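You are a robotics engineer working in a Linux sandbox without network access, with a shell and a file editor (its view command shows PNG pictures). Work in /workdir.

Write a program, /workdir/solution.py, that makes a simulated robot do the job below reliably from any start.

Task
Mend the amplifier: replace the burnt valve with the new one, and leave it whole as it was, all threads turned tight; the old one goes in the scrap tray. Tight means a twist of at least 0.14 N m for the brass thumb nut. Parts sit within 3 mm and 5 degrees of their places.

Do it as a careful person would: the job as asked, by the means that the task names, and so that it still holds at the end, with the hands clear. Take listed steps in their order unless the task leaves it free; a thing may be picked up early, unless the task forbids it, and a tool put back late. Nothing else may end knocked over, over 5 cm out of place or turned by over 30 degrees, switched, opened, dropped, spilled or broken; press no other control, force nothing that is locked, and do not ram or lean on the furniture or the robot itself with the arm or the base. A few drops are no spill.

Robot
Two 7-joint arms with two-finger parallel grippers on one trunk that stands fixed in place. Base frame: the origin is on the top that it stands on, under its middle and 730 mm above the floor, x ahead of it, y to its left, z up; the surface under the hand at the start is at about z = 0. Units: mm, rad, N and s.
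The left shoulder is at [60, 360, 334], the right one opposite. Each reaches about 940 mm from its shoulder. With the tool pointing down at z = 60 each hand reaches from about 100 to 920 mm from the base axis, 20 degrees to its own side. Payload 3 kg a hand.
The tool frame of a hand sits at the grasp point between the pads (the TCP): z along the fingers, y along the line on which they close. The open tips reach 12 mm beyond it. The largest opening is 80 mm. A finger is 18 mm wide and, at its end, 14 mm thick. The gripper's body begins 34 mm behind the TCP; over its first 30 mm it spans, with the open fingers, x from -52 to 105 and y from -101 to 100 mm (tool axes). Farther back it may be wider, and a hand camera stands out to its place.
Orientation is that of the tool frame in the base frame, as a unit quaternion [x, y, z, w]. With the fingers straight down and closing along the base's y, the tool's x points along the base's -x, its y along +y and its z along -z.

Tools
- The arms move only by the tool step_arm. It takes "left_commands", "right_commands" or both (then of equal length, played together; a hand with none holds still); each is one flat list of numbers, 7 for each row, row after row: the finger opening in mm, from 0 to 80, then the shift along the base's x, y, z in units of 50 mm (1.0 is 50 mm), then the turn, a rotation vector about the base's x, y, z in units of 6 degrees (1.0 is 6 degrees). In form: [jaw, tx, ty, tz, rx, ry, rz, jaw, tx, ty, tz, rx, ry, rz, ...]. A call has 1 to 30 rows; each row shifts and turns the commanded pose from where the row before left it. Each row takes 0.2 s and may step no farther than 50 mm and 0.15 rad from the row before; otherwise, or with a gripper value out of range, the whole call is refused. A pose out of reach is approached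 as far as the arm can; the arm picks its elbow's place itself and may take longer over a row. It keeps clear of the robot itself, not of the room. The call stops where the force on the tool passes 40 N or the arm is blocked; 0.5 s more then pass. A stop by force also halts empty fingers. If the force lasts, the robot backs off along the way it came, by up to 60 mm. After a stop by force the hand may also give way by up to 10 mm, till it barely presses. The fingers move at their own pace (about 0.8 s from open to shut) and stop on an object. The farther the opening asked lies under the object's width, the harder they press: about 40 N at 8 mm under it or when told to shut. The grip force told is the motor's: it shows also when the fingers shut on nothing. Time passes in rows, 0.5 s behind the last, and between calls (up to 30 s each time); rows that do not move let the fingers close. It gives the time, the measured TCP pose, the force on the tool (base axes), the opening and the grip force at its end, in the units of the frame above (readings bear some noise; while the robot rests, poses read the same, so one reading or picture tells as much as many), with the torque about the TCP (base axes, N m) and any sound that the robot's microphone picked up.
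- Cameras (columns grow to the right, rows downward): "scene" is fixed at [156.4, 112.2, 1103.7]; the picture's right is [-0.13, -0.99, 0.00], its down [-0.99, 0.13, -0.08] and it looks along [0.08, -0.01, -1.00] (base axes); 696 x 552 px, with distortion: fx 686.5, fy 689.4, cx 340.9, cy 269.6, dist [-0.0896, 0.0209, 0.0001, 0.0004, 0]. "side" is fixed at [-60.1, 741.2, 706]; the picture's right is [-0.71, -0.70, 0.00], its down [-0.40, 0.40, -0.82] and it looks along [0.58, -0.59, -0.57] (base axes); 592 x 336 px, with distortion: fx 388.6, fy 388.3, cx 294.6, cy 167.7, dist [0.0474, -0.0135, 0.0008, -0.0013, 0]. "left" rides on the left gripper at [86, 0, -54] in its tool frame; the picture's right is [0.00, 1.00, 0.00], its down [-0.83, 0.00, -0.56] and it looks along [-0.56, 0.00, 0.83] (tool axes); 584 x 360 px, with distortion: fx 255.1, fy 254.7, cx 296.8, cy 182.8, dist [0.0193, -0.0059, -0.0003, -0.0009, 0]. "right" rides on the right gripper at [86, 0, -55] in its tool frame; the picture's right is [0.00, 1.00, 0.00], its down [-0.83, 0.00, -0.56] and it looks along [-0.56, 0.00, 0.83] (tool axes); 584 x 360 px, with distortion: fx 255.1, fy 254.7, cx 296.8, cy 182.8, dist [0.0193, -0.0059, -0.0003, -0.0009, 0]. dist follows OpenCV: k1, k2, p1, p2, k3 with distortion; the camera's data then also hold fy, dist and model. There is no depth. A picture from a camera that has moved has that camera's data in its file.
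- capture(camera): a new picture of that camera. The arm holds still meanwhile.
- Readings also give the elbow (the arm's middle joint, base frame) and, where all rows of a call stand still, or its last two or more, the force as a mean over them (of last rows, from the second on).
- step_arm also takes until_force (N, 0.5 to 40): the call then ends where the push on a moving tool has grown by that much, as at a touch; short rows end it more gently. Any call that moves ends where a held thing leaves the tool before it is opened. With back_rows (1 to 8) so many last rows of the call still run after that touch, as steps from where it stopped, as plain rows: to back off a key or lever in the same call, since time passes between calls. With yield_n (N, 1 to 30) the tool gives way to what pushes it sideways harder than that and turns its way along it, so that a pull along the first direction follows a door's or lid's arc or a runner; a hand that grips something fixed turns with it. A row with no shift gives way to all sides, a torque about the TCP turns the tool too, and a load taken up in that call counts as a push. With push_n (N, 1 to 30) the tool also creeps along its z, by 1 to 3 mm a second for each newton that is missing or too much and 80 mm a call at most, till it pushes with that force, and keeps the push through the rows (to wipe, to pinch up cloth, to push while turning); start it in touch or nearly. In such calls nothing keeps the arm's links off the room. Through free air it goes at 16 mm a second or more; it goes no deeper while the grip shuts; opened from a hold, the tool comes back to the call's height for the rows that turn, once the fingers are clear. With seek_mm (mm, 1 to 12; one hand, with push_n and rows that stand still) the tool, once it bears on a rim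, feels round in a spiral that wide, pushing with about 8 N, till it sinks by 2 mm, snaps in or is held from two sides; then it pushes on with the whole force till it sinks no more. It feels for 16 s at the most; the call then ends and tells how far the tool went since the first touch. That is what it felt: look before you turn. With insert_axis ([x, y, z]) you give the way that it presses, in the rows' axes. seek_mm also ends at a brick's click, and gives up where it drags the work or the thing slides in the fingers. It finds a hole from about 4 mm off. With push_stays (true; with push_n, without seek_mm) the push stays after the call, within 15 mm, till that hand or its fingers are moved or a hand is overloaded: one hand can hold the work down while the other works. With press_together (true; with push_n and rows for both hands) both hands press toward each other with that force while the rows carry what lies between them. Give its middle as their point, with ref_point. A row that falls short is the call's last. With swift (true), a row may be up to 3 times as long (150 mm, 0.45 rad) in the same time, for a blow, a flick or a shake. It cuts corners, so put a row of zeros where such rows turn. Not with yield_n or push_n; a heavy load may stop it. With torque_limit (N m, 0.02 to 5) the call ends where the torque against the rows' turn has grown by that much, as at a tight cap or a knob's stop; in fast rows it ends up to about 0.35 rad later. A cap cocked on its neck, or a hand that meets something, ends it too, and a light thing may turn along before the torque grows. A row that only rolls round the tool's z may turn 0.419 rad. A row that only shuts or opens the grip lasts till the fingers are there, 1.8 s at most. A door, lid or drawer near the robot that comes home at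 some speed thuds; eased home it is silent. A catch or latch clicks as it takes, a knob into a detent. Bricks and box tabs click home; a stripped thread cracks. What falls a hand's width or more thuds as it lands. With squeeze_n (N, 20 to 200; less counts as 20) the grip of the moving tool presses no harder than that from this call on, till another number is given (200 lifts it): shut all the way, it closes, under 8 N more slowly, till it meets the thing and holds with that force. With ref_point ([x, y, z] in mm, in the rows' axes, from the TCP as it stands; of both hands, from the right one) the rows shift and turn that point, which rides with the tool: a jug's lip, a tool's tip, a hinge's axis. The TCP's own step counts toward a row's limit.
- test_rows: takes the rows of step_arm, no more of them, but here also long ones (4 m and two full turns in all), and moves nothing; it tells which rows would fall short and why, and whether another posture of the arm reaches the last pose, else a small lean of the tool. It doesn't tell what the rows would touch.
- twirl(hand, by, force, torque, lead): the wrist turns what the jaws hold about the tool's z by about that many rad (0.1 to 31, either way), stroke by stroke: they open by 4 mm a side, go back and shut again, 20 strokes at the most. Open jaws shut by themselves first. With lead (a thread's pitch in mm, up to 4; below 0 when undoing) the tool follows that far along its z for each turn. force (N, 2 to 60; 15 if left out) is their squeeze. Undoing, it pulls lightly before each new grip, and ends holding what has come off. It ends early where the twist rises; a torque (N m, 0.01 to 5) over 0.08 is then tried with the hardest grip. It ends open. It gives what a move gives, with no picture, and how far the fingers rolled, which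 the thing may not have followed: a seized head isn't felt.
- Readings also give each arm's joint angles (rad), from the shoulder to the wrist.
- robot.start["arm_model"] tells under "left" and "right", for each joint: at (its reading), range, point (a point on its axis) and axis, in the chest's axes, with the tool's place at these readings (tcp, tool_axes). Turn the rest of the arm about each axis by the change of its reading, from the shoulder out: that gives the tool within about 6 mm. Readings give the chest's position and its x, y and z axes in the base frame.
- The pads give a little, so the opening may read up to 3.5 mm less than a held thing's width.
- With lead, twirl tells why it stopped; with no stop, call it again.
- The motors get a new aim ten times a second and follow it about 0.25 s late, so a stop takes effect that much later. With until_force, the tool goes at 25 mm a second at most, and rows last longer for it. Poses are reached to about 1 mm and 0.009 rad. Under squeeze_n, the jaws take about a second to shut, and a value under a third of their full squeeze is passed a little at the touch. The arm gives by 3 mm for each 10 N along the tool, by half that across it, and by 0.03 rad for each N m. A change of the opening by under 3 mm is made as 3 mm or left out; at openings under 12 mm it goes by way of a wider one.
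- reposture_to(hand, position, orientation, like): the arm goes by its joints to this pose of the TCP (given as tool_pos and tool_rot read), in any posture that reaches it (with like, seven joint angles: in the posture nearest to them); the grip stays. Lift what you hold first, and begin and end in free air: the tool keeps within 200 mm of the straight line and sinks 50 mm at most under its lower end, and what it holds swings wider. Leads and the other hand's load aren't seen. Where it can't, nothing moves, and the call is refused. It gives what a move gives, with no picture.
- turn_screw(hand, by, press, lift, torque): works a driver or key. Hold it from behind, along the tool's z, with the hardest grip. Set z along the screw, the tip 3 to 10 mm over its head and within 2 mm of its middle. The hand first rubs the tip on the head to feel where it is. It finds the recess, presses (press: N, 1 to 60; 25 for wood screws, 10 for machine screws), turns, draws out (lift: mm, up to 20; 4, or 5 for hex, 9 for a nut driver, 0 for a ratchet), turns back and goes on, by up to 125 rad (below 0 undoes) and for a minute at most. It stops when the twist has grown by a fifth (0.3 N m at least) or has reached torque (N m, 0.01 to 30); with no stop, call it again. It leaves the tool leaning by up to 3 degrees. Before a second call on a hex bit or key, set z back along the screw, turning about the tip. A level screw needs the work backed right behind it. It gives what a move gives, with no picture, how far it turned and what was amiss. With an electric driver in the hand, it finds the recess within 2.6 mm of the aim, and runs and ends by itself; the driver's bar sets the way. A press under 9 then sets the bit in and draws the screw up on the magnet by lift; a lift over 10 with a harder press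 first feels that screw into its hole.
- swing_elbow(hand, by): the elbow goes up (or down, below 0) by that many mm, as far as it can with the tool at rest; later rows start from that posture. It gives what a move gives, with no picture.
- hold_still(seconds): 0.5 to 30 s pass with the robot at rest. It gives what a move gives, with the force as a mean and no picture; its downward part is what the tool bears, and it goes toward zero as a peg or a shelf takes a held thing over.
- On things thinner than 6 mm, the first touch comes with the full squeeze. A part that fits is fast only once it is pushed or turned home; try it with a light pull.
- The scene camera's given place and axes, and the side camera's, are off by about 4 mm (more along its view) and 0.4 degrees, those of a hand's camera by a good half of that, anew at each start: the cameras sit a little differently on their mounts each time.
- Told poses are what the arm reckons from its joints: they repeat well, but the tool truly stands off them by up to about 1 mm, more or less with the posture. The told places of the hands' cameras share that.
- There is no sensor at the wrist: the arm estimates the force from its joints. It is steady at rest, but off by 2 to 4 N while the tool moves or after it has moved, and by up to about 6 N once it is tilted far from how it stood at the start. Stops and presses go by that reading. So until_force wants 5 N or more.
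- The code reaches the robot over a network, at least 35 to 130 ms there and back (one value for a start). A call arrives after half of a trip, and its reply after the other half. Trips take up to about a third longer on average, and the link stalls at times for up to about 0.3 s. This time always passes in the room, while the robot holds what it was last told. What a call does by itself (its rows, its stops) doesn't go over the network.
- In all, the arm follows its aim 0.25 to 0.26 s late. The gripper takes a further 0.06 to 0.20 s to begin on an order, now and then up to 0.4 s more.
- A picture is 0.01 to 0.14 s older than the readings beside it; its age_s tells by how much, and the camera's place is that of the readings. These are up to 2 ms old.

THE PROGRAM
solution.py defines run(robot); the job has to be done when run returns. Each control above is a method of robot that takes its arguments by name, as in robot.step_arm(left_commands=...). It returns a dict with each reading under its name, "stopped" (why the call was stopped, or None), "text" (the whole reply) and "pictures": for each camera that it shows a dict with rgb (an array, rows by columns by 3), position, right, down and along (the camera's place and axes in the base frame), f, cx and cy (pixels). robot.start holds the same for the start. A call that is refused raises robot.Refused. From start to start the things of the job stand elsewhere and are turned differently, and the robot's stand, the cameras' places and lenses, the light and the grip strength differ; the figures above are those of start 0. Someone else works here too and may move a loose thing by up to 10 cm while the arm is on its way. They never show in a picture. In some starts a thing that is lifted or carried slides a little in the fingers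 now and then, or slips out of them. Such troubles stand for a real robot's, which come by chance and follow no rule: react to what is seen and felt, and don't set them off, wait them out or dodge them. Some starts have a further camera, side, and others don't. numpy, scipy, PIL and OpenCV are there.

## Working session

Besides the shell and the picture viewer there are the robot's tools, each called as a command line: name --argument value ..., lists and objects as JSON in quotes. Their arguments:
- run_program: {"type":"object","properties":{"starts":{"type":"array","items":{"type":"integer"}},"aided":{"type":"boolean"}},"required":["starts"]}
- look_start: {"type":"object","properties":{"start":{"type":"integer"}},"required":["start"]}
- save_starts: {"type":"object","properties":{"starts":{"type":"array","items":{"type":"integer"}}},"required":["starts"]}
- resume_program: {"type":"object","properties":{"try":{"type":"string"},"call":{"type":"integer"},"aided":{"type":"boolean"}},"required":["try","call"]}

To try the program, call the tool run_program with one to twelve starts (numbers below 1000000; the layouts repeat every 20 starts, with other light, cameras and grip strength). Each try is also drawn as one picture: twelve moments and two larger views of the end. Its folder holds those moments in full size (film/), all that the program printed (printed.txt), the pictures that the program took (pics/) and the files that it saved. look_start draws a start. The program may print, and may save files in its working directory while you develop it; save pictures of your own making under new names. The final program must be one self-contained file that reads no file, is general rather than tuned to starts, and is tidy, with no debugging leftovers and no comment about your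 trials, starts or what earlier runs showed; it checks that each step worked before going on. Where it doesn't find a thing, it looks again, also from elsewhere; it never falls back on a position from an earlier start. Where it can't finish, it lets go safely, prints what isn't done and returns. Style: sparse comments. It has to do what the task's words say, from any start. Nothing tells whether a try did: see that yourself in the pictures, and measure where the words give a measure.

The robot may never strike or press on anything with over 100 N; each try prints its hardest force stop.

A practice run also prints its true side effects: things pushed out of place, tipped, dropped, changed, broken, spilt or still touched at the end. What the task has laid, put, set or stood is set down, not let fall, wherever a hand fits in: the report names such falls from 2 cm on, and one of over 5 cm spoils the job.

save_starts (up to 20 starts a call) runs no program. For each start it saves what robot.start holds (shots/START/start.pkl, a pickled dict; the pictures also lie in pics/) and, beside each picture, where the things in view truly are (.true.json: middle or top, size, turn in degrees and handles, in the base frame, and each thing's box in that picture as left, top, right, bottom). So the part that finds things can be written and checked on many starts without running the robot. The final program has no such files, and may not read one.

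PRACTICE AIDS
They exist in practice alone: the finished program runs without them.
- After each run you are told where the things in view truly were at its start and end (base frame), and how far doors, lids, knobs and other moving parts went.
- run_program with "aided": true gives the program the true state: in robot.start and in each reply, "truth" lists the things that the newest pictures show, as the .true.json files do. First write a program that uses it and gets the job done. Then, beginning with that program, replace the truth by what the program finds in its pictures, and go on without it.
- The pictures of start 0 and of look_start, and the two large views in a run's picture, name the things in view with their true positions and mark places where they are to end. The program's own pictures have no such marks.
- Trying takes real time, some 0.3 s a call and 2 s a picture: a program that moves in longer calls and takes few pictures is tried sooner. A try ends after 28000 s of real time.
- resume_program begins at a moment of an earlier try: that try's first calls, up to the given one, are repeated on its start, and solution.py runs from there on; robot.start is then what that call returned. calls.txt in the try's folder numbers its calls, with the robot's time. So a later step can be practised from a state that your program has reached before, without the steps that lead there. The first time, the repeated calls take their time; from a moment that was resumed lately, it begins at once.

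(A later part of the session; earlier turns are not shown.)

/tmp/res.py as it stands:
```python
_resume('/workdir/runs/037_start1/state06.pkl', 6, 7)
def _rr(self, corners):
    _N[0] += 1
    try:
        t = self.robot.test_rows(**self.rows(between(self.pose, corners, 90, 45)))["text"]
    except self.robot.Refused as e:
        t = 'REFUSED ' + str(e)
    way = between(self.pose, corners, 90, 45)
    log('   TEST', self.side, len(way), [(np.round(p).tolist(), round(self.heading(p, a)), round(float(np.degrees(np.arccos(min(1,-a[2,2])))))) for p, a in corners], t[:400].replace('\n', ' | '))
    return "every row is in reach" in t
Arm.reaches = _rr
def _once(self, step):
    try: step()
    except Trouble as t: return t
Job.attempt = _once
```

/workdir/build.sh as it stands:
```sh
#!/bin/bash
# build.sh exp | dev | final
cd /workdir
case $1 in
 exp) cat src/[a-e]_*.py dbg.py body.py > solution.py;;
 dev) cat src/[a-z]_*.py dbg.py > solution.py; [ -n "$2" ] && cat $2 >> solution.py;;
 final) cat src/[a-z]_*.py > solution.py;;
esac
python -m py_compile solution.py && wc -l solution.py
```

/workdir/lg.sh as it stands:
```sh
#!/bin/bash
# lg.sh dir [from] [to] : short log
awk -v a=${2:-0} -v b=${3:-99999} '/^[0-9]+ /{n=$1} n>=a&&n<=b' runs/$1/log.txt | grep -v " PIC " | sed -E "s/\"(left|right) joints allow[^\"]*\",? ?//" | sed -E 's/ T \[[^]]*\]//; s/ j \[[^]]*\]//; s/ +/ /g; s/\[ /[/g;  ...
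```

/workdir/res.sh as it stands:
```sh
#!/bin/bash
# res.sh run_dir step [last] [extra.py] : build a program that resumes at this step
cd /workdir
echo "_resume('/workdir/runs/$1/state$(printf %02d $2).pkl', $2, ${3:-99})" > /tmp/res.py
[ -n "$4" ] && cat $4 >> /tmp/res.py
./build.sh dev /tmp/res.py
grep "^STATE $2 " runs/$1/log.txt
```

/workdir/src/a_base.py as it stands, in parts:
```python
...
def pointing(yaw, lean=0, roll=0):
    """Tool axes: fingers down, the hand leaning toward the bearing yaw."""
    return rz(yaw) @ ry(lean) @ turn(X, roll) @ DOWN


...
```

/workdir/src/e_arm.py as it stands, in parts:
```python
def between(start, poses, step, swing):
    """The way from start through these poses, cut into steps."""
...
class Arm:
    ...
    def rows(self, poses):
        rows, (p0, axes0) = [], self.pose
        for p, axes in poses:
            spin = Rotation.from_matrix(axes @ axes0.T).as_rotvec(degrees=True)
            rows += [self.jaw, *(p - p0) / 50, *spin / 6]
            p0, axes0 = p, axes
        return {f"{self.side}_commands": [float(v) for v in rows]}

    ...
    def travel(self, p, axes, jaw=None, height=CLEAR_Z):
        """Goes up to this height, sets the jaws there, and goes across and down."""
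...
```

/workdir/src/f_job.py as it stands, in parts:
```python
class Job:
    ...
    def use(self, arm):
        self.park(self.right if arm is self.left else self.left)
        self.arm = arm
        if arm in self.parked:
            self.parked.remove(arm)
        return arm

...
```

resume_program --try "037_start1" --call 186 --aided true

```text
start 1: the program ran to its end; ended at 312 s after 71 calls; force stops 0; side effects: none; picture: runs/039_start1/film.png
truly, at the start (base frame, mm): valve cage middle [352.0, 75.0, 117.0], turned -90.0 degrees; new valve middle [261.0, 184.0, 25.0], turned -173.0 degrees; output valve middle [352.0, 75.0, 93.0], turned -90.0 degrees; rectifier valve middle [352.0, 19.0, 90.0], turned -90.0 degrees; valve shield middle [352.0, 131.0, 98.0], turned -90.0 degrees; brass thumb nut middle [352.0, 199.0, 70.0], turned -90.0 degrees; brass thumb nut middle [352.0, -49.0, 70.0], turned -90.0 degrees; scrap tray top [439.0, -215.0, 14.0], turned -90.0 degrees; leaflet middle [604.0, 75.0, 143.0], turned -90.0 degrees; scrap tray middle [439.0, -215.0, 24.0], turned -90.0 degrees; amplifier chassis middle [385.0, 75.0, 66.0], turned -90.0 degrees; blue job board middle [440.0, 75.0, 13.0], turned -90.0 degrees
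truly, at the end (base frame, mm): valve cage middle [245.0, -166.0, 67.0], turned -90.0 degrees; new valve middle [261.0, 184.0, 25.0], turned -173.0 degrees; output valve middle [353.0, 75.0, 93.0], turned -90.0 degrees; rectifier valve middle [353.0, 19.0, 90.0], turned -90.0 degrees; valve shield middle [398.0, -108.0, 48.0], turned -90.0 degrees; brass thumb nut middle [384.0, 205.0, 67.0], turned 35.0 degrees; brass thumb nut middle [384.0, -59.0, 67.0], turned -4.0 degrees; burnt valve middle [432.0, -221.0, 28.0], turned -152.0 degrees; scrap tray top [439.0, -215.0, 14.0], turned -90.0 degrees
! 254 ['stand_valve_up', 'g'] no hand gets at the new valve
Stopped because no hand gets at the new valve. Not done: plug the new valve in
```

```bash
cd /workdir && grep TEST runs/039_start1/log.txt | awk 'NR%4==1' | sed 's/\.0//g' | cut -c1-520
```

```text
   TEST right 18 [([251, 183, 266], 7, 0), ([251, 183, 30], 7, 0), ([251, 183, 110], 7, 0), ([298, 269, 110], 94, 0), ([344, 355, 110], 180, 0), ([344, 355, 30], 180, 0)] right hand would fall short: row 9, 10, 11, 12, 13, 14, 15, 16, 17, 18 (row 9: the arm would meet the other arm; short by 82 mm and 0 rad; another posture of the arm reaches the last pose)
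   TEST right 18 [([251, 183, 266], 7, 0), ([251, 183, 35], 7, 0), ([251, 183, 110], 7, 0), ([298, 269, 110], 94, 0), ([344, 355, 110], 180, 0), ([344, 355, 35], 180, 0)] right hand would fall short: row 9, 10, 11, 12, 13, 14, 15, 16, 17, 18 (row 9: the arm would meet the other arm; short by 82 mm and 0 rad; another posture of the arm reaches the last pose)
   TEST right 21 [([315, -168, 353], 93, 0), ([250, 183, 266], 187, 20), ([250, 183, 30], 187, 20), ([250, 183, 110], 187, 20), ([278, 259, 110], 94, 0), ([306, 335, 110], 0, 20), ([306, 335, 30], 0, 20)] right hand would fall short: row 20, 21 (row 20: the arm would meet the other arm; short by 3 mm and 07 rad; no clear posture reaches the last pose from here; it does with the tool turned by [0, -0.262, 0] rad about the base axes)
   TEST right 20 [([243, 182, 266], 7, 0), ([243, 182, 30], 7, 0), ([243, 182, 110], 7, 0), ([277, 263, 110], 108, 0), ([310, 343, 110], 210, 0), ([310, 343, 30], 210, 0)] right hand would fall short: row 9, 10, 11, 12, 13, 14, 15, 16, 17, 18, 19, 20 (row 9: the arm would meet the other arm; short by 73 mm and 0 rad; another posture of the arm reaches the last pose)
   TEST right 18 [([242, 182, 266], 7, 20), ([242, 182, 30], 7, 20), ([242, 182, 110], 7, 20), ([278, 258, 110], 93, 0), ([314, 335, 110], 180, 20), ([314, 335, 30], 180, 20)] right hand would fall short: row 16, 17, 18 (row 16: the arm would meet the other arm; short by 31 mm and 0.559 rad; no clear posture reaches the last pose from here; it does with the tool turned by [0.349, -0.367, -0.122] rad about the base axes)
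   TEST right 21 [([315, -168, 353], 93, 0), ([250, 183, 266], 187, 20), ([250, 183, 30], 187, 20), ([250, 183, 110], 187, 20), ([295, 285, 110], 64, 0), ([341, 386, 110], -60, 20), ([341, 386, 30], -60, 20)] right hand would fall short: row 19, 20, 21 (row 19: the arm would meet the other arm; short by 29 mm and 0.576 rad; no clear posture reaches the last pose from here)
   TEST right 21 [([312, -169, 353], 93, 0), ([243, 182, 266], 187, 0), ([243, 182, 35], 187, 0), ([243, 182, 110], 187, 0), ([278, 269, 110], 93, 0), ([312, 355, 110], 0, 0), ([312, 355, 35], 0, 0)] right hand would fall short: row 10, 11, 12, 13, 14, 15, 16, 17, 18, 19, 20, 21 (row 10: the arm would meet the other arm; short by 72 mm and 0.314 rad; another posture of the arm reaches the last pose)
   TEST right 17 [([242, 182, 266], 7, 20), ([242, 182, 30], 7, 20), ([242, 182, 110], 7, 20), ([365, 379, 110], 120, 20), ([365, 379, 30], 120, 20)] right hand would fall short: row 15, 16, 17 (row 15: the arm would meet the other arm; short by 45 mm and 0.384 rad; no clear posture reaches the last pose from here)
   TEST right 21 [([314, -168, 353], 93, 0), ([248, 183, 266], 187, 38), ([248, 183, 29], 187, 38), ([248, 183, 110], 187, 38), ([315, 294, 110], 64, 0), ([382, 405, 110], -60, 38), ([382, 405, 29], -60, 38)] right hand would fall short: row 15, 16, 17, 18, 19, 20, 21 (row 15: the arm would meet the other arm; short by 27 mm and 0.471 rad; no clear posture reaches the last pose from here; it does with the tool turned by [0.471, -07, -0.227] rad about the base axes)
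   TEST right 21 [([311, -169, 353], 93, 0), ([242, 182, 266], 187, 20), ([242, 182, 30], 187, 20), ([242, 182, 110], 187, 20), ([303, 281, 110], 64, 0), ([365, 379, 110], -60, 20), ([365, 379, 30], -60, 20)] right hand would fall short: row 17, 18, 19, 20, 21 (row 17: the arm would meet the other arm; short by 15 mm and 0.279 rad; no clear posture reaches the last pose from here; it does with the tool turned by [0.244, -0.419, -0.175] rad about the base axes)
   TEST right 21 [([310, -169, 353], 93, 0), ([240, 182, 266], 187, 20), ([240, 182, 34], 187, 20), ([240, 182, 110], 187, 20), ([278, 258, 110], 94, 0), ([316, 335, 110], 0, 20), ([316, 335, 34], 0, 20)] right hand would fall short: row 20, 21 (row 20: the arm would meet the other arm; short by 13 mm and 0.244 rad; no clear posture reaches the last pose from here; it does with the tool turned by [0, -0.262, 0] rad about the base axes)
   TEST right 21 [([314, -168, 353], 93, 0), ([248, 183, 266], 187, 20), ([248, 183, 34], 187, 20), ([248, 183, 110], 187, 20), ([275, 274, 110], 64, 0), ([302, 365, 110], -60, 20), ([302, 365, 34], -60, 20)] right hand would fall short: row 21 (row 21: the arm would meet the other arm; short by 57 mm and 0 rad; no clear posture reaches the last pose from here; it does with the tool turned by [0.122, -0.209, -087] rad about the base axes)
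   TEST right 21 [([313, -169, 353], 93, 0), ([245, 183, 266], 187, 38), ([245, 183, 33], 187, 38), ([245, 183, 110], 187, 38), ([314, 293, 110], 64, 0), ([384, 402, 110], -60, 38), ([384, 402, 33], -60, 38)] right hand would fall short: row 15, 16, 17, 18, 19, 20, 21 (row 15: the arm would meet the other arm; short by 29 mm and 0.489 rad; no clear posture reaches the last pose from here; it does with the tool turned by [0.471, -07, -0.227] rad about the base axes)
   TEST right 22 [([244, 180, 266], 7, 12), ([244, 180, 35], 7, 12), ([244, 180, 130], 7, 12), ([286, 252, 130], 108, 0), ([329, 324, 130], 210, 12), ([329, 324, 35], 210, 12)] right hand would fall short: row 9, 15, 16, 17, 18, 19, 20, 21, 22 (row 9: the arm would meet the other arm; short by 13 mm and 0 rad; another posture of the arm reaches the last pose)
```

```bash
cd /workdir && grep "^230 " runs/037_start5/log.txt | cut -c1-600; grep "^22[0-9] " runs/037_start5/log.txt | grep -o "j \[[^]]*\]"; cat > /tmp/x.py <<'EOF'
def _probe(self, step):
    arm = self.use(self.right)
    arm.travel(np.array([330, 60, 266.]), pointing(60), 44)
    for z in (110, 30):
      for yaw, lean in ((0,0),(45,0),(90,0),(135,0),(180,0),(0,20),(-60,20),(120,20),(180,20),(120,-20),(60,-20)):
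        out = []
        for x in (240, 270, 300, 330, 360, 400, 440):
            axes = pointing(yaw, lean)
            way = between(arm.pose, [(np.array([x, 60., z]), pointing((yaw+60)/2)), (np.array([x, 60., z]), axes)], 900, 180)
            way += [(np.array([x, y, z], float), axes) for y in range(80, 520, 20)]
            t = arm.robot.test_rows(**arm.rows(way))["text"]
            m = re.search(r"\(row (\d+): ([^;)]*)", t)
            out.append('ok' if m is None else '%d%s' % (way[int(m[1]) - 1][0][1], 'o' if 'other' in m[2] else '(' + m[2][:14] + ')'))
        print(z, yaw, lean, out)
Job.attempt = _probe
EOF
./res.sh 037_start5 6 7 /tmp/x.py
```

```text
230 318.6 r stand_valve_up/lay_valve_down/fly   at [265.4 237.5 110.1] F [ 0.9  0.5 -1.8] T [-0.13 -0.03  0.1 ] op 26.6 29.8 j [-1.55 -0.57  2.79  1.93  0.18  0.65  0.63] ['right hand out of reach, approached as far as the arm can: row 8 (row 8: the arm would meet the other arm; sho']
j [ 0.02 -0.43 -0.02  2.34 -0.    1.24  0.01]
j [-0.2  -0.61 -0.4   2.33 -0.23  1.39 -0.5 ]
j [-0.48 -0.73  1.65  2.09  0.45  1.04  1.37]
j [-0.79 -0.7   2.08  2.17  0.41  0.72  1.49]
j [-0.96 -0.74  2.3   2.16  0.36  0.57  1.55]
j [-1.06 -0.79  2.41  2.13  0.34  0.53  1.61]
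j [-1.06 -0.79  2.41  2.13  0.34  0.53  1.61]
j [-0.93 -0.63  2.24  2.17  0.24  0.65  1.63]
1370 solution.py
STATE 6 call 179
```

resume_program --try "037_start5" --call 179 --aided true

```text
start 5: the program ran to its end; ended at 300 s after 159 calls; force stops 0; side effects: none; picture: runs/040_start5/film.png
truly, at the start (base frame, mm): valve cage middle [352.0, 75.0, 117.0], turned -90.0 degrees; new valve middle [255.0, 154.0, 25.0], turned 155.0 degrees; output valve middle [352.0, 75.0, 93.0], turned -90.0 degrees; rectifier valve middle [352.0, 19.0, 90.0], turned -90.0 degrees; valve shield middle [352.0, 131.0, 98.0], turned -90.0 degrees; brass thumb nut middle [352.0, 199.0, 70.0], turned -90.0 degrees; brass thumb nut middle [353.0, -49.0, 70.0], turned -90.0 degrees; scrap tray top [440.0, -215.0, 14.0], turned -90.0 degrees; leaflet middle [604.0, 75.0, 143.0], turned -90.0 degrees; amplifier chassis middle [385.0, 75.0, 66.0], turned -90.0 degrees
truly, at the end (base frame, mm): valve cage middle [244.0, -168.0, 67.0], turned -90.0 degrees; new valve middle [255.0, 154.0, 25.0], turned 155.0 degrees; output valve middle [353.0, 75.0, 93.0], turned -90.0 degrees; rectifier valve middle [353.0, 19.0, 90.0], turned -90.0 degrees; valve shield middle [400.0, -108.0, 48.0], turned -90.0 degrees; brass thumb nut middle [383.0, 208.0, 67.0], turned 163.0 degrees; brass thumb nut middle [381.0, -58.0, 67.0], turned 20.0 degrees; burnt valve middle [434.0, -197.0, 29.0], turned -73.0 degrees; scrap tray top [440.0, -215.0, 14.0], turned -90.0 degrees
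ts)', '440(joint 7 at its)', '420(joint 7 at its)', '400(joint 7 at its)']
110 120 20 ['220o', '240o', '320o', '360(the arm is str)', '360(the arm is str)', '340(the arm is str)', '320(the arm is str)']
110 180 20 ['220o', '340o', '360o', '440(the arm is str)', '420(the arm is str)', '420(the arm is str)', '400(the arm is str)']
110 120 -20 ['380(the arm would )', '480(the arm is str)', '460(the arm is str)', '460(the arm is str)', '440(the arm is str)', '420(the arm is str)', '400(the arm is str)']
110 60 -20 ['280(the arm would )', '480o', '480(the arm is str)', '480(the arm is str)', '460(the arm is str)', '460(the arm is str)', '440(the arm is str)']
30 0 0 ['280(the arm would )', '340(the arm would )', '420(the arm is str)', '400(the arm is str)', '400(the arm is str)', '380(the arm is str)', '360(the arm is str)']
30 45 0 ['280(the arm would )', '420(the arm is str)', '420(the arm is str)', '400(the arm is str)', '400(the arm is str)', '380(the arm is str)', '360(the arm is str)']
30 90 0 ['300(the arm would )', '420(the arm is str)', '420(the arm is str)', '400(the arm is str)', '400(the arm is str)', '380(the arm is str)', '360(the arm is str)']
30 135 0 ['400(the arm would )', '420(the arm is str)', '420(the arm is str)', '400(the arm is str)', '400(the arm is str)', '380(the arm is str)', '360(the arm is str)']
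30 180 0 ['420o', '420(the arm is str)', '420(the arm is str)', '400(the arm is str)', '400(the arm is str)', '380(the arm is str)', '360(the arm is str)']
30 0 20 ['340(the arm would )', '400(the arm is str)', '380(the arm is str)', '380(the arm is str)', '360(the arm is str)', '340(the arm is str)', '320(the arm is str)']
30 -60 20 ['380(the arm would )', '460(joint 7 at its)', '460(joint 7 at its)', '440(joint 7 at its)', '440(joint 7 at its)', '420(joint 7 at its)', '400(the arm is str)']
30 120 20 ['300o', '340o', '360(the arm is str)', '360(the arm is str)', '340(the arm is str)', '320(the arm is str)', '320(the arm is str)']
30 180 20 ['300(the arm would )', '400(the arm would )', '420(the arm would )', '420(the arm is str)', '420(the arm is str)', '400(the arm is str)', '380(the arm is str)']
30 120 -20 ['380(the arm would )', '460(the arm is str)', '460(the arm is str)', '440(the arm is str)', '440(the arm is str)', '420(the arm is str)', '400(the arm is str)']
30 60 -20 ['280(the arm would )', '340(the arm would )', '460(the arm would )', '460(the arm is str)', '460(the arm is str)', '440(the arm is str)', '420(the arm is str)']
```

```bash
cd /workdir && for r in runs/037_start* runs/035_start{0,4,7,9,11} runs/032_start{3,14,17}; do echo "== $r"; awk '/= plan_carry/{print; f=1} f&&/take\/grip|lay_valve_down\/open/{print} /TROUBLE/&&/stand_valve/{print}' $r/log.txt | sed -E 's/<<run_path>.Arm object at 0x[0-9a-f]*>, //; s/ F \[.*op/ op/; s/\{[^}]*\}//; s/ +/ /g; s/<- \[\]//; s/grasp_valve\/take\///; s/stand_valve_up\/lay_valve_down\///' | grep -v "put_on\|plug_valve\|nut" | head -8 | cut -c1-140; done
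```

```text
== runs/037_start1
!!! TROUBLE ('no hand gets at the new valve',) ['attempt', 'fit_new_valve', 'stand_valve_up', 'g', 'plan_carry']
!!! TROUBLE ('no hand gets at the new valve',) ['attempt', 'fit_new_valve', 'stand_valve_up', 'g', 'plan_carry']
!!! TROUBLE ('no hand gets at the new valve',) ['attempt', 'fit_new_valve', 'stand_valve_up', 'g', 'plan_carry']
!!! TROUBLE ('no hand gets at the new valve',) ['attempt', 'fit_new_valve', 'stand_valve_up', 'g', 'plan_carry']
!!! TROUBLE ('no hand gets at the new valve',) ['attempt', 'fit_new_valve', 'stand_valve_up', 'g', 'plan_carry']
== runs/037_start10
 = plan_carry ((0, 20, 0, 8, 5), [436.63 415.02 0. ]) 
208 306.8 l grip at [377.8 365. 29.8] op 26.5 29.7 j [ 0.05 0.24 -0.04 2.76 -0.74 0.43 -0.29] 
214 314.8 l open at [446.9 415.3 29.7] op 44.6 0.1 j [-0.07 0.37 -0.05 2.49 -0.04 0.63 -0.09] 
229 329.4 l grip at [449. 415.3 27.7] op 26.7 29.7 j [-0.07 0.58 -0.04 2.14 -0.05 1.2 -0.06] 
== runs/037_start12
 = plan_carry ((180, 0, -12, 8, 10), [337.38 355.52 0. ]) 
223 347.6 r grip at [246.3 131.3 34.4] op 25.8 27.3 j [ 0.48 0.69 0.72 2.18 -1.1 0.73 0.83] 
228 356.6 r open at [345.7 353. 34.3] op 43.8 0.0 j [ 0.55 1.32 0.94 1.27 -1.1 0.87 -1.51] 
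!!! TROUBLE ("the new valve wasn't found",) ['attempt', 'fit_new_valve', 'stand_valve_up', 'grasp_valve', 'need']
269 410.4 l grip at [285.6 338.5 27.8] op 26.8 26.6 j [0.01 0.33 0.05 2.69 0.03 0.91 0.03] 
== runs/037_start13
 = plan_carry ((0, 38, 0, 8, 5), [436.07 415.04 0. ]) 
213 320.8 l grip at [302.1 293.6 29.2] op 26.6 28.2 j [0. 0.23 0.04 2.84 1. 0.69 0.11] 
219 329.1 l open at [447.4 415.2 28.4] op 43.7 0.1 j [-0.02 0.51 -0.09 2.24 -0.03 1.05 -0.09] 
234 344.7 l grip at [448.8 415.2 28.4] op 26.6 28.0 j [-0.03 0.58 -0.07 2.13 -0.04 1.21 -0.08] 
== runs/037_start15
 = plan_carry ((0, 0, -12, 8, 10), [436.26 414.4 0. ]) 
214 320.3 l grip at [439.2 368.5 34.4] op 25.9 27.8 j [ 0.04 0.29 -0.04 2.65 0.61 0.35 -1.04] 
219 326.5 l open at [444.6 416.2 34.2] op 44.0 0.0 j [-0.03 0.3 -0.07 2.64 0.82 0.32 -0.89] 
234 341.0 l grip at [450.4 408.6 28.9] op 25.9 28.5 j [-0.04 0.58 -0.05 2.14 -0.04 1.21 -0.06] 
== runs/037_start16
 = plan_carry ((0, 0, 0, 16, 14.5), [435.49 415.15 0. ]) 
214 324.4 l grip at [390.1 312.1 41.8] op 21.4 23.2 j [-0.04 0.2 0.09 2.88 -0.35 0.06 2.03] 
!!! TROUBLE ('the fingers missed the new valve',) ['attempt', 'fit_new_valve', 'stand_valve_up', 'grasp_valve', 'check']
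 = plan_carry ((180, 0, 0, 8, 14.5), [415.6 435.15 -30. ]) 
239 354.0 l grip at [388.8 303.1 39.7] op 25.2 26.1 j [ 0.34 0.21 -0.08 2.88 0.32 0.05 -1.57] 
!!! TROUBLE ('a part slipped out of the hand',) ['attempt', 'fit_new_valve', 'stand_valve_up', 'lay_valve_down', 'fly']
 = plan_carry ((180, 0, 0, 8, 14.5), [415.61 435.25 -30. ]) 
265 384.8 l grip at [389.2 303. 42. ] op 22.2 25.7 j [ 0.29 0.2 -0.06 2.89 0.22 0.05 -1.55] 
== runs/037_start18
 = plan_carry ((180, 20, 0, 8, 5), [436.89 464.04 -60. ]) 
207 303.2 l grip at [369.4 407.9 29.9] op 26.6 26.7 j [-0.14 0.24 -0.03 2.74 0.35 0.49 0.13] 
212 310.8 l open at [440.3 458.2 29.8] op 43.6 0.0 j [-0.21 0.33 -0.01 2.6 1.29 0.35 0.62] 
228 330.5 l grip at [441.5 454.2 28.3] op 26.6 26.6 j [ 0.05 0.46 -0.06 2.4 -0.83 0.93 -0.33] 
== runs/037_start19
!!! TROUBLE ('no hand gets at the new valve',) ['attempt', 'fit_new_valve', 'stand_valve_up', 'g', 'plan_carry']
!!! TROUBLE ('no hand gets at the new valve',) ['attempt', 'fit_new_valve', 'stand_valve_up', 'g', 'plan_carry']
!!! TROUBLE ('no hand gets at the new valve',) ['attempt', 'fit_new_valve', 'stand_valve_up', 'g', 'plan_carry']
!!! TROUBLE ('no hand gets at the new valve',) ['attempt', 'fit_new_valve', 'stand_valve_up', 'g', 'plan_carry']
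!!! TROUBLE ('no hand gets at the new valve',) ['attempt', 'fit_new_valve', 'stand_valve_up', 'g', 'plan_carry']
== runs/037_start2
 = plan_carry ((0, -20, -12, 8, 14.5), [457.26 394.51 0. ]) 
210 323.6 l grip at [356.3 254.4 38.1] op 26.4 30.5 j [ 0.85 0.22 -0.47 2.8 1.63 0.46 -2.22] 
215 331.4 l open at [460.8 397.5 39.4] op 44.4 0.2 j [ 0.65 0.39 -0.63 2.59 1.92 0.43 -1.81] 
 = plan_carry ((0, 0, 0, 8, 5), [437.26 414.51 0. ]) 
232 354.6 l grip at [464.9 394.6 29.9] op 26.4 30.4 j [-0.1 0.34 0.01 2.67 -0.04 0.14 -0.14] 
237 360.5 l open at [445.4 414.6 29.8] op 44.4 0.0 j [-0.14 0.31 0. 2.71 0. 0.12 -0.14] 
!!! TROUBLE ("the new valve wasn't found",) ['attempt', 'fit_new_valve', 'stand_valve_up', 'grasp_valve', 'need']
 = plan_carry ((0, 0, 0, 8, 5), [437.08 414.55 0. ]) 
== runs/037_start5
 = plan_carry ((180, -20, 0, 8, 5), [296.55 375.6 -60. ]) 
228 314.8 r grip at [242.7 158.9 28.9] op 26.6 30.0 j [-1.06 -0.79 2.41 2.13 0.34 0.53 1.61] 
!!! TROUBLE ("the right arm can't reach",) ['attempt', 'fit_new_valve', 'stand_valve_up', 'lay_valve_down', 'fly', 'check']
234 324.6 r recover/lay_valve_down/open at [242. 159.3 28.9] op 44.5 0.1 j [-1.06 -0.79 2.41 2.13 0.34 0.52 1.61] 
 = plan_carry ((180, -20, 0, 8, 5), [297.04 375.67 -60. ]) 
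288 368.4 r grip at [241.3 159.5 29.4] op 26.6 28.1 j [-1.05 -0.79 2.4 2.13 0.36 0.52 1.59] 
!!! TROUBLE ("the right arm can't reach",) ['attempt', 'fit_new_valve', 'stand_valve_up', 'lay_valve_down', 'fly', 'check']
295 378.9 r recover/lay_valve_down/open at [241. 159.4 29.2] op 43.6 0.1 j [-1.06 -0.79 2.41 2.13 0.34 0.53 1.61] 
== runs/037_start6
 = plan_carry ((0, -20, -12, 8, 10), [416.97 345.12 30. ]) 
206 300.4 r grip at [264.7 160.7 33.7] op 26.2 26.6 j [-1.14 -0.74 2.51 2.27 0.52 0.09 0.15] 
212 308.7 r open at [420.2 350.1 33.7] op 44.5 0.0 j [-1.53 -1.34 2.36 1.04 0.48 0.84 0.59] 
230 331.2 l grip at [426.1 350.8 28.2] op 26.6 27.6 j [-0.08 0.52 -0.01 2.27 0.3 1.12 0.14] 
== runs/037_start8
 = plan_carry ((0, -20, 0, 8, 5), [476.33 344.78 0. ]) 
221 321.2 l grip at [351.6 260.1 29.6] op 26.6 28.2 j [ 0.88 0.27 -0.51 2.77 1.08 0.53 -2.98] 
232 335.4 l open at [482.4 344.5 39.2] op 44.0 0.0 j [ 0.89 0.5 -0.6 2.48 2.13 0.17 -1.72] 
 = plan_carry ((0, -20, 0, 8, 5), [476.33 344.78 0. ]) 
248 360.2 l grip at [481.9 334.1 29.9] op 25.9 28.3 j [ 0.24 0.45 -0.15 2.76 -0.01 -0.41 0.19] 
256 368.6 l open at [482.8 345.2 31.7] op 43.7 0.0 j [ 0.15 0.45 -0.13 2.76 -0.1 -0.41 0.14] 
271 384.4 l grip at [487.4 343.9 28.2] op 25.9 27.2 j [ 0.52 0.73 -0.49 1.99 0.3 1.32 -0.23] 
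== runs/035_start0
 = plan_carry ((0, 0, 0, 8, 14.5), [437.72 464.66 0. ]) 
215 323.0 l grip at [383.5 389.3 39.5] op 25.2 27.0 j [ 0.22 0.21 -0.16 2.89 0.56 0.06 -2.64] 
221 332.5 l open at [445.8 464.9 39.6] op 44.1 0.0 j [ 0.51 0.39 -0.6 2.63 0.86 0.29 -0.89] 
238 353.6 l grip at [449. 464.5 28.2] op 26.7 27.3 j [-0.12 0.6 -0.09 2.1 -0.08 1.22 -0.12] 
== runs/035_start4
 = plan_carry ((180, 0, -22, 8, 14.5), [336.83 394.6 0. ]) 
246 349.9 r grip at [269.6 147.1 38.8] op 24.4 26.9 j [ 0.51 0.65 0.63 2.2 -1.54 0.56 0.4 ] 
252 359.0 r open at [344.4 389.4 38.5] op 44.2 0.0 j [ 0.61 1.35 0.89 1.21 -1.08 0.67 -1.52] 
271 391.0 l grip at [339.5 397.5 28.5] op 26.7 26.3 j [-0.06 0.4 -0.04 2.52 -0.06 1.01 -0.04] 
== runs/035_start7
 = plan_carry ((0, 0, 0, 8, 14.5), [437.1 413.83 0. ]) 
216 315.5 l grip at [386.6 313.8 39.2] op 25.6 27.9 j [ 0.21 0.21 -0.02 2.9 0.19 0.04 -1.46] 
221 323.4 l open at [444.8 413.2 39.2] op 44.5 0.1 j [ 0.23 0.3 -0.26 2.7 0.47 0.17 -0.49] 
236 340.1 l grip at [446.7 413.2 28.8] op 26.6 25.9 j [ 0.31 0.63 -0.4 2.14 0.16 1.22 -0.24] 
== runs/035_start9
 = plan_carry ((0, 20, 0, 8, 5), [437.95 465.52 0. ]) 
206 304.3 l grip at [345. 378.1 29.7] op 26.4 26.9 j [-0.07 0.2 -0.01 2.84 0.7 0.42 0.2 ] 
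212 311.7 l open at [448. 465.4 29.7] op 43.5 0.1 j [-0.11 0.39 -0.12 2.46 -0.05 0.64 -0.18] 
227 326.1 l grip at [449.9 465.6 28.3] op 26.7 27.2 j [-0.11 0.6 -0.1 2.1 -0.09 1.22 -0.12] 
== runs/035_start11
 = plan_carry ((180, 38, 0, 8, 5), [436.16 414.81 -60. ]) 
229 305.9 l grip at [334.1 372.1 29.2] op 26.8 27.8 j [ 0.12 0.26 0.05 2.78 -1.01 0.73 -0.14] 
236 317.9 l open at [438.8 410.9 28.9] op 43.7 0.0 j [-0.36 0.34 0.08 2.61 1.56 0.61 0.31] 
251 337.6 l grip at [442.2 405.8 28.1] op 26.8 28.0 j [-0.07 0.48 0.17 2.36 -0.82 1.04 -0.24] 
!!! TROUBLE ('a part slipped out of the hand',) ['attempt', 'stand_valve_up']
272 361.7 l grip at [438.2 394.1 28.4] op 26.0 28.2 j [-0.06 0.48 0.17 2.36 -0.76 1.04 -0.22] 
== runs/032_start3
 = plan_carry ((0, 0, 0, 16, 5), [432.56 365.07 0. ]) 
214 318.0 l grip at [389.4 310.7 29.5] op 26.6 28.1 j [ 0.03 0.26 0.04 2.87 -0.28 0.02 1.93] 
220 326.6 l open at [448.6 365. 29.3] op 43.4 0.0 j [-0.27 0.33 0.16 2.7 -0.39 0.13 0.27] 
235 341.3 l grip at [442.5 364.6 27.6] op 26.6 28.0 j [-0.36 0.6 0.33 2.16 -0.18 1.21 0.16] 
!!! TROUBLE ('the left arm was stopped',) ['attempt', 'stand_valve_up', 'check']
257 364.1 l grip at [451.4 361. 28.2] op 25.9 28.2 j [-0.33 0.61 0.32 2.13 -0.18 1.22 0.14] 
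== runs/032_start14
 = plan_carry ((180, 0, 0, 8, 5), [342.35 414.55 -30. ]) 
!!! TROUBLE ("the left arm can't reach",) ['attempt', 'stand_valve_up', 'grasp_valve', 'travel', 'fly', 'check']
 = plan_carry ((180, 20, 0, 8, 5), [342.13 414.2 -60. ]) 
235 336.8 l grip at [349.8 355.9 30.2] op 26.7 28.0 j [ 1.03 0.34 -0.8 2.81 0.34 0.46 -0.61] 
242 347.8 l open at [345.3 408.8 29.9] op 43.7 0.1 j [ 1.04 0.44 -1.06 2.85 1.77 0.69 0.41] 
258 371.9 l grip at [346.3 403.1 28.6] op 26.7 28.8 j [-0.53 0.42 0.6 2.64 -1.05 1.06 -0.02] 
== runs/032_start17
 = plan_carry ((0, 0, 0, 8, 5), [431.68 464.36 0. ]) 
235 351.6 l grip at [410.3 449.3 30. ] op 26.4 26.0 j [-0.25 0.28 -0. 2.8 -0.01 0.06 1.24] 
240 359.4 l open at [440. 464.2 28.3] op 44.5 0.1 j [-0.43 0.33 0.11 2.69 -0.25 0.13 -0.09] 
255 374.1 l grip at [446. 463.6 28.9] op 26.6 26.7 j [-0.49 0.61 0.28 2.11 -0.3 1.25 0.04] 
```

```bash
cd /workdir && W=200 ./lg.sh 037_start2 204 275 | grep -v "travel/fly" | cut -c1-200;  W=200 ./lg.sh 037_start8 215 272 | grep -v "travel/fly\|reaches F" | cut -c1-200
```

```text
 = find_valve [353.29 257.04 307.5] <- ['[352.43 255.32 303.]']
 = find_valve [353.6 258.08 309.] <- ['[352.43 255.32 303.]']
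209 322.2 l stand_valve_up/grasp_valve/approach {'until_force': 9} at [356.5 254.7 38.5] F [-1.8 -1.3 -0.3] op 43.6 0.1 
210 323.6 l grasp_valve/take/grip {'squeeze_n': 30} at [356.3 254.4 38.1] F [-1.9 -1.6 -0.4] op 26.4 30.5 
211 324.9 l stand_valve_up/lay_valve_down/fly at [356.3 254.3 110.5] F [-1. -0.9 -1.9] op 26.0 28.4 
212 327.2 l stand_valve_up/lay_valve_down/fly at [461. 398.2 110.2] F [-1.4 -1.3 -0.7] op 26.0 28.7 
213 328.2 l stand_valve_up/lay_valve_down/fly at [460.2 398.2 62.2] F [-1.6 -0.1 2.1] op 25.2 26.1 
214 330.1 l lay_valve_down/g/touch {'until_force': 5.5} at [460.8 397.5 39.5] F [-1.4 -0.5 2.5] op 25.2 26.1 ['stop 6 : the force on the tool changed by as much as was asked; the commanded pose now li
 = touch 39.5 <- []
215 331.4 l stand_valve_up/lay_valve_down/open at [460.8 397.5 39.4] F [-1.9 0.2 -0.1] op 44.4 0.2 
216 332.4 l fit_new_valve/stand_valve_up/lay_valve_down at [460.3 397.9 99.3] F [-0.8 -1. -0.9] op 44.4 0.1 
 TRUTH [('new valve', [457.0, 396.0, 25.0], -6.0, 92)]
 = find_valve [459.72 394.16 -4.] <- ['[399.31 277.5 471.89]', '[440. -214. 0.]']
 = find_valve [457.12 395.56 -5.] <- ['[459.72 394.16 -4.]', '[440. -214. 0.]']
 = reaches True <- []
 = plan_carry (<<run_path>.Arm object at 0x7f411564d010>, (0, 0, 0, 8, 5), [437.26 414.51 0.]) <- []
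 = find_valve [456.59 395.09 353.5] <- ['[457.12 395.56 -5.]']
 = find_valve [455.89 395.27 -7.] <- ['[457.12 395.56 -5.]']
231 353.2 l stand_valve_up/grasp_valve/approach {'until_force': 9} at [464.9 394.6 29.8] F [-1.6 0.1 0.8] op 44.0 0.1 
232 354.6 l grasp_valve/take/grip {'squeeze_n': 30} at [464.9 394.6 29.9] F [-1.4 0.1 0.8] op 26.4 30.4 
233 355.7 l stand_valve_up/lay_valve_down/fly at [464.6 394.5 69.6] F [-1.4 -0.5 -1.6] op 26.4 29.8 
234 356.6 l stand_valve_up/lay_valve_down/fly at [445.8 414.4 69.7] F [-0.5 -1.3 -0.8] op 26.4 29.6 
235 357.5 l stand_valve_up/lay_valve_down/fly at [445.4 414.7 54.] F [-1.4 -0.6 0.] op 26.4 29.6 
236 359.4 l lay_valve_down/g/touch {'until_force': 5.5} at [445.4 414.6 30.] F [-1.4 -0.2 0.3] op 26.4 29.6 ['stop 6 : the force on the tool changed by as much as was asked; the commanded pose now li'
 = touch 30.0 <- []
237 360.5 l stand_valve_up/lay_valve_down/open at [445.4 414.6 29.8] F [-1.2 0.1 0.3] op 44.4 0.0 
238 361.5 l fit_new_valve/stand_valve_up/lay_valve_down at [445.1 414.4 89.6] F [-1. 1. -1.4] op 44.4 0.0 
 TRUTH [('new valve', [437.0, 415.0, 25.0], -1.0, 92)]
 = find_valve [439.91 412.75 0.] <- ['[398.38 277.49 471.28]', '[440. -214. 0.]']
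 = find_valve [437.42 413.97 0.5] <- ['[439.91 412.75 0.]', '[440. -214. 0.]']
 = find_valve [436.99 414.15 0.] <- ['[437.42 413.97 0.5]']
 TRUTH [('new valve', [397.0, 369.0, 25.0], -36.0, 92)]
 = find_valve None <- ['[436.99 414.15 0.]']
!!! TROUBLE ("the new valve wasn't found",) ['attempt', 'fit_new_valve', 'stand_valve_up', 'grasp_valve', 'need']
251 373.7 l attempt/recover/open at [449.8 414.2 63.7] F [0.1 -0.9 -0.6] op 52.0 0.0 
252 374.9 l attempt/recover at [450.4 413.7 123.4] F [-1. -0.3 -1.] op 52.0 0.1 
 TRUTH [('new valve', [393.0, 371.0, 25.0], -30.0, 91)]
 = find_base None <- ['[427.26 324.51 26.]', '[1. 0. 0.]']
 = find_stripe None <- ['[427.26 324.51 26.]']
 = find_hole [427.08 324.55 26.] <- ['[427.26 324.51 26.]']
 = find_valve [394.1 372.24 62.] <- ['[399.41 277.9 471.28]', '[440. -214. 0.]']
 = find_valve [393.45 372. 62.5] <- ['[394.1 372.24 62.]', '[440. -214. 0.]']
 = reaches True <- []
 = plan_carry (<<run_path>.Arm object at 0x7f411564d010>, (0, 0, 0, 8, 5), [437.08 414.55 0.]) <- []
 = find_valve [393.62 370.52 62.5] <- ['[393.45 372. 62.5]']
 = find_valve [393.74 370.57 59.5] <- ['[393.45 372. 62.5]']
274 403.1 l stand_valve_up/grasp_valve/approach {'until_force': 9} at [397.1 378.9 29.6] F [-0.8 -0.5 0.4] op 44.0 0.0 
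275 404.5 l grasp_valve/take/grip {'squeeze_n': 30} at [397.1 378.9 29.6] F [-0.4 -0.6 0.6] op 25.6 29.9 
 = find_valve [356.92 265.79 229.5] <- ['[356.26 264.93 228.5]']
 = find_valve [357.39 266.14 229.] <- ['[356.26 264.93 228.5]']
220 319.9 l stand_valve_up/grasp_valve/approach {'until_force': 9} at [351.9 260. 30.1] F [0. -1.6 2.6] op 43.7 0.0 
221 321.2 l grasp_valve/take/grip {'squeeze_n': 30} at [351.6 260.1 29.6] F [-0.3 -1.6 2.4] op 26.6 28.2 
222 322.9 l stand_valve_up/lay_valve_down/fly at [351.4 260.6 70.2] F [1.1 -0.2 1.2] op 26.3 25.7 
223 325.5 l stand_valve_up/lay_valve_down/fly at [418. 302.2 70.2] F [-0.4 -1.5 1.1] op 26.3 26.1 
224 328.0 l stand_valve_up/lay_valve_down/fly at [483.1 343.4 70.5] F [0.8 -0.3 -0.4] op 26.3 25.9 
225 328.9 l stand_valve_up/lay_valve_down/fly at [482.4 345.3 54.1] F [0.5 -0.4 2.2] op 26.3 25.6 
226 329.7 l lay_valve_down/g/touch at [483.3 345.1 53.6] F [0.2 0.5 0.6] op 26.3 26.3 
227 330.9 l lay_valve_down/g/touch {'until_force': 5.5} at [482.9 344.7 47.8] F [0.2 -0.6 1.6] op 26.3 25.6 ['stop 3 : the force on the tool changed by as much as was asked; the commanded pose now li'
228 331.6 l lay_valve_down/g/touch at [482.9 344.7 46.2] F [1.1 -0.8 0.6] op 26.3 25.5 
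229 332.9 l lay_valve_down/g/touch {'until_force': 5.5} at [482.5 344.6 39.4] F [-0.7 -0.9 1.1] op 25.9 25.2 ['stop 3 : the force on the tool changed by as much as was asked; the commanded pose now li
230 333.7 l lay_valve_down/g/touch at [482.6 344.5 39.2] F [-0.3 -1.3 3.3] op 25.9 25.4 
231 334.4 l lay_valve_down/g/touch at [482.5 344.5 39.2] F [-0.4 -1. 1.5] op 25.9 25.5 
 = touch 39.2 <- []
232 335.4 l stand_valve_up/lay_valve_down/open at [482.4 344.5 39.2] F [-0.3 -1.1 0.7] op 44.0 0.0 
233 336.4 l fit_new_valve/stand_valve_up/lay_valve_down at [482. 345.1 98.9] F [0.3 -1.3 0.5] op 44.0 0.1 
 TRUTH [('new valve', [474.0, 335.0, 24.0], -82.0, 93)]
 = find_valve [473.72 333.51 3.5] <- ['[398.14 225.96 471.36]', '[438. -266. 0.]']
 = find_valve [475.86 333.52 4.] <- ['[473.72 333.51 3.5]', '[438. -266. 0.]']
 = reaches True <- []
 = plan_carry (<<run_path>.Arm object at 0x7f0060899010>, (0, -20, 0, 8, 5), [476.33 344.78 0.]) <- []
 = find_valve [472.95 334.2 2.] <- ['[475.86 333.52 4.]']
 = find_valve [473.86 334.72 1.5] <- ['[475.86 333.52 4.]']
247 358.7 l stand_valve_up/grasp_valve/approach {'until_force': 9} at [482. 334.1 29.8] F [0.8 -0.8 2.] op 45.1 0.0 
248 360.2 l grasp_valve/take/grip {'squeeze_n': 30} at [481.9 334.1 29.9] F [0.3 -0.7 1.7] op 25.9 28.3 
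249 361.7 l stand_valve_up/lay_valve_down/fly at [481.6 334. 70.1] F [0.6 -0.9 0.6] op 25.9 23.7 
250 362.5 l stand_valve_up/lay_valve_down/fly at [482.7 344.7 69.8] F [-1.1 -1.5 -0.7] op 25.9 23.8 
251 363.3 l stand_valve_up/lay_valve_down/fly at [482.3 344.6 54.1] F [-0.1 -1. -0.3] op 25.9 24.0 
252 364.1 l lay_valve_down/g/touch at [482.2 344.6 54.2] F [-0.1 -1.1 -0.3] op 25.9 24.3 
253 365.9 l lay_valve_down/g/touch {'until_force': 5.5} at [482.3 345.2 31.8] F [2. -0.1 1.8] op 25.9 24.0 ['stop 6 : the force on the tool changed by as much as was asked; the commanded pose now li']
254 366.6 l lay_valve_down/g/touch at [482.8 345.2 31.7] F [1.4 0.2 3.1] op 25.9 24.0 
255 367.4 l lay_valve_down/g/touch at [482.8 345.2 31.8] F [1.5 -0.4 2.] op 25.9 23.9 
 = touch 31.8 <- []
256 368.6 l stand_valve_up/lay_valve_down/open at [482.8 345.2 31.7] F [1.6 -0.4 1.3] op 43.7 0.0 
257 369.5 l fit_new_valve/stand_valve_up/lay_valve_down at [482.8 345.3 92.5] F [1.4 0.9 -1.2] op 43.7 0.0 
 TRUTH [('new valve', [475.0, 344.0, 24.0], -85.0, 93)]
 = find_valve [473.11 340.89 -0.5] <- ['[398.34 225.16 471.26]', '[438. -266. 0.]']
 = find_valve [475.75 343.03 1.] <- ['[473.11 340.89 -0.5]', '[438. -266. 0.]']
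 = find_valve [474.69 343.16 0.5] <- ['[475.75 343.03 1.]']
 = find_valve [474.14 344.76 -2.] <- ['[474.69 343.16 0.5]']
270 382.8 l stand_valve_up/grasp_valve/approach {'until_force': 9} at [487.4 343.8 27.7] F [1.3 -1.4 1.4] op 44.8 0.0 ['the left forearm leant on something, up to 18 N']
271 384.4 l grasp_valve/take/grip {'squeeze_n': 30} at [487.4 343.9 28.2] F [1.7 0.2 3.2] op 25.9 27.2 
272 386.0 l attempt/fit_new_valve/stand_valve_up at [486.9 344.1 98.4] F [0.9 0.5 1.2] op 25.9 27.7 
```

```bash
cd /workdir && grep -l "leant" runs/0{3,2}*/log.txt | xargs grep -H "leant" | sed -E 's/ F \[.*j / j /' | cut -c1-260; ls shots/8/ shots/8/pics; python - <<'EOF'
import cv2,glob
ims=[cv2.imread(f) for f in sorted(glob.glob('/workdir/shots/*/pics/*side.png'))[:1]]
im=cv2.resize(ims[0],None,fx=2,fy=2,interpolation=cv2.INTER_CUBIC)
cv2.imwrite('/workdir/v/m.png',im)
EOF
```

```text
runs/032_start0/log.txt:306 450.1 l grasp_valve/travel/fly   at [443.2 465.1  69.5] j [ 0.8   0.89 -1.01  2.12  0.5   1.42 -0.63] ['the left forearm leant on something, up to 12 N', 'stopped in row 2 (left hand): the arm was blocked; the commanded pose is now 
runs/032_start0/log.txt:307 451.1 l attempt/recover/open   at [441.8 464.5  69.3] j [ 0.81  0.89 -1.01  2.12  0.5   1.42 -0.63] ['the left forearm leant on something, up to 8 N']
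runs/032_start0/log.txt:325 466.8 l stand_valve_up/grasp_valve/approach  {'until_force': 9} at [445.5 466.2  47.7] j [ 0.74  0.89 -0.94  2.11  0.5   1.35 -0.61] ['the left forearm leant on something, up to 36 N', 'hardest press of base, trunk or arm so far: 35
runs/032_start5/log.txt:260 375.7 l grasp_valve/travel/fly   at [445.  414.8  71.1] j [-2.17 -0.96  2.06  2.13  0.61  1.49 -0.64] ['the left forearm leant on something, up to 19 N', 'stopped in row 2 (left hand): the arm was blocked; the commanded pose is now 
runs/032_start5/log.txt:279 392.9 l stand_valve_up/grasp_valve/approach  {'until_force': 9} at [444.9 414.5  46.7] j [-2.22 -0.96  2.13  2.12  0.62  1.43 -0.62] ['the left forearm leant on something, up to 27 N', 'stopped in row 4 (left hand): the arm was bloc
runs/032_start5/log.txt:298 410.3 l stand_valve_up/grasp_valve/approach  {'until_force': 9} at [448.  414.3  39.7] j [-2.26 -0.94  2.17  2.12  0.61  1.4  -0.59] ['the left forearm leant on something, up to 41 N', 'hardest press of base, trunk or arm so far: 39
runs/032_start9/log.txt:224 325.0 l grasp_valve/travel/fly   at [445.5 465.9  73.3] j [-2.29 -0.96  2.07  2.1   0.57  1.46 -0.67] ['the left forearm leant on something, up to 20 N', 'stopped in row 2 (left hand): the arm was blocked (forearm on something outsi
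runs/032_start9/log.txt:243 341.0 l stand_valve_up/grasp_valve/approach  {'until_force': 9} at [446.1 466.5  48.8] j [-2.35 -0.96  2.13  2.1   0.59  1.41 -0.65] ['the left forearm leant on something, up to 42 N', 'hardest press of base, trunk or arm so far: 36
runs/032_start9/log.txt:262 358.3 l stand_valve_up/grasp_valve/approach  {'until_force': 9} at [445.8 466.8  31.6] j [-2.4  -0.96  2.19  2.09  0.58  1.37 -0.64] ['the left forearm leant on something, up to 34 N', 'hardest press of base, trunk or arm so far: 36
runs/037_start8/log.txt:270 382.8 l stand_valve_up/grasp_valve/approach  {'until_force': 9} at [487.4 343.8  27.7] j [ 0.52  0.73 -0.49  1.99  0.3   1.32 -0.23] ['the left forearm leant on something, up to 18 N']
shots/8/:
pics
start.pkl

shots/8/pics:
000_left.json
000_left.png
000_left.true.json
000_right.json
000_right.png
000_right.true.json
000_scene.json
000_scene.png
000_scene.true.json
000_side.json
000_side.png
000_side.true.json
```

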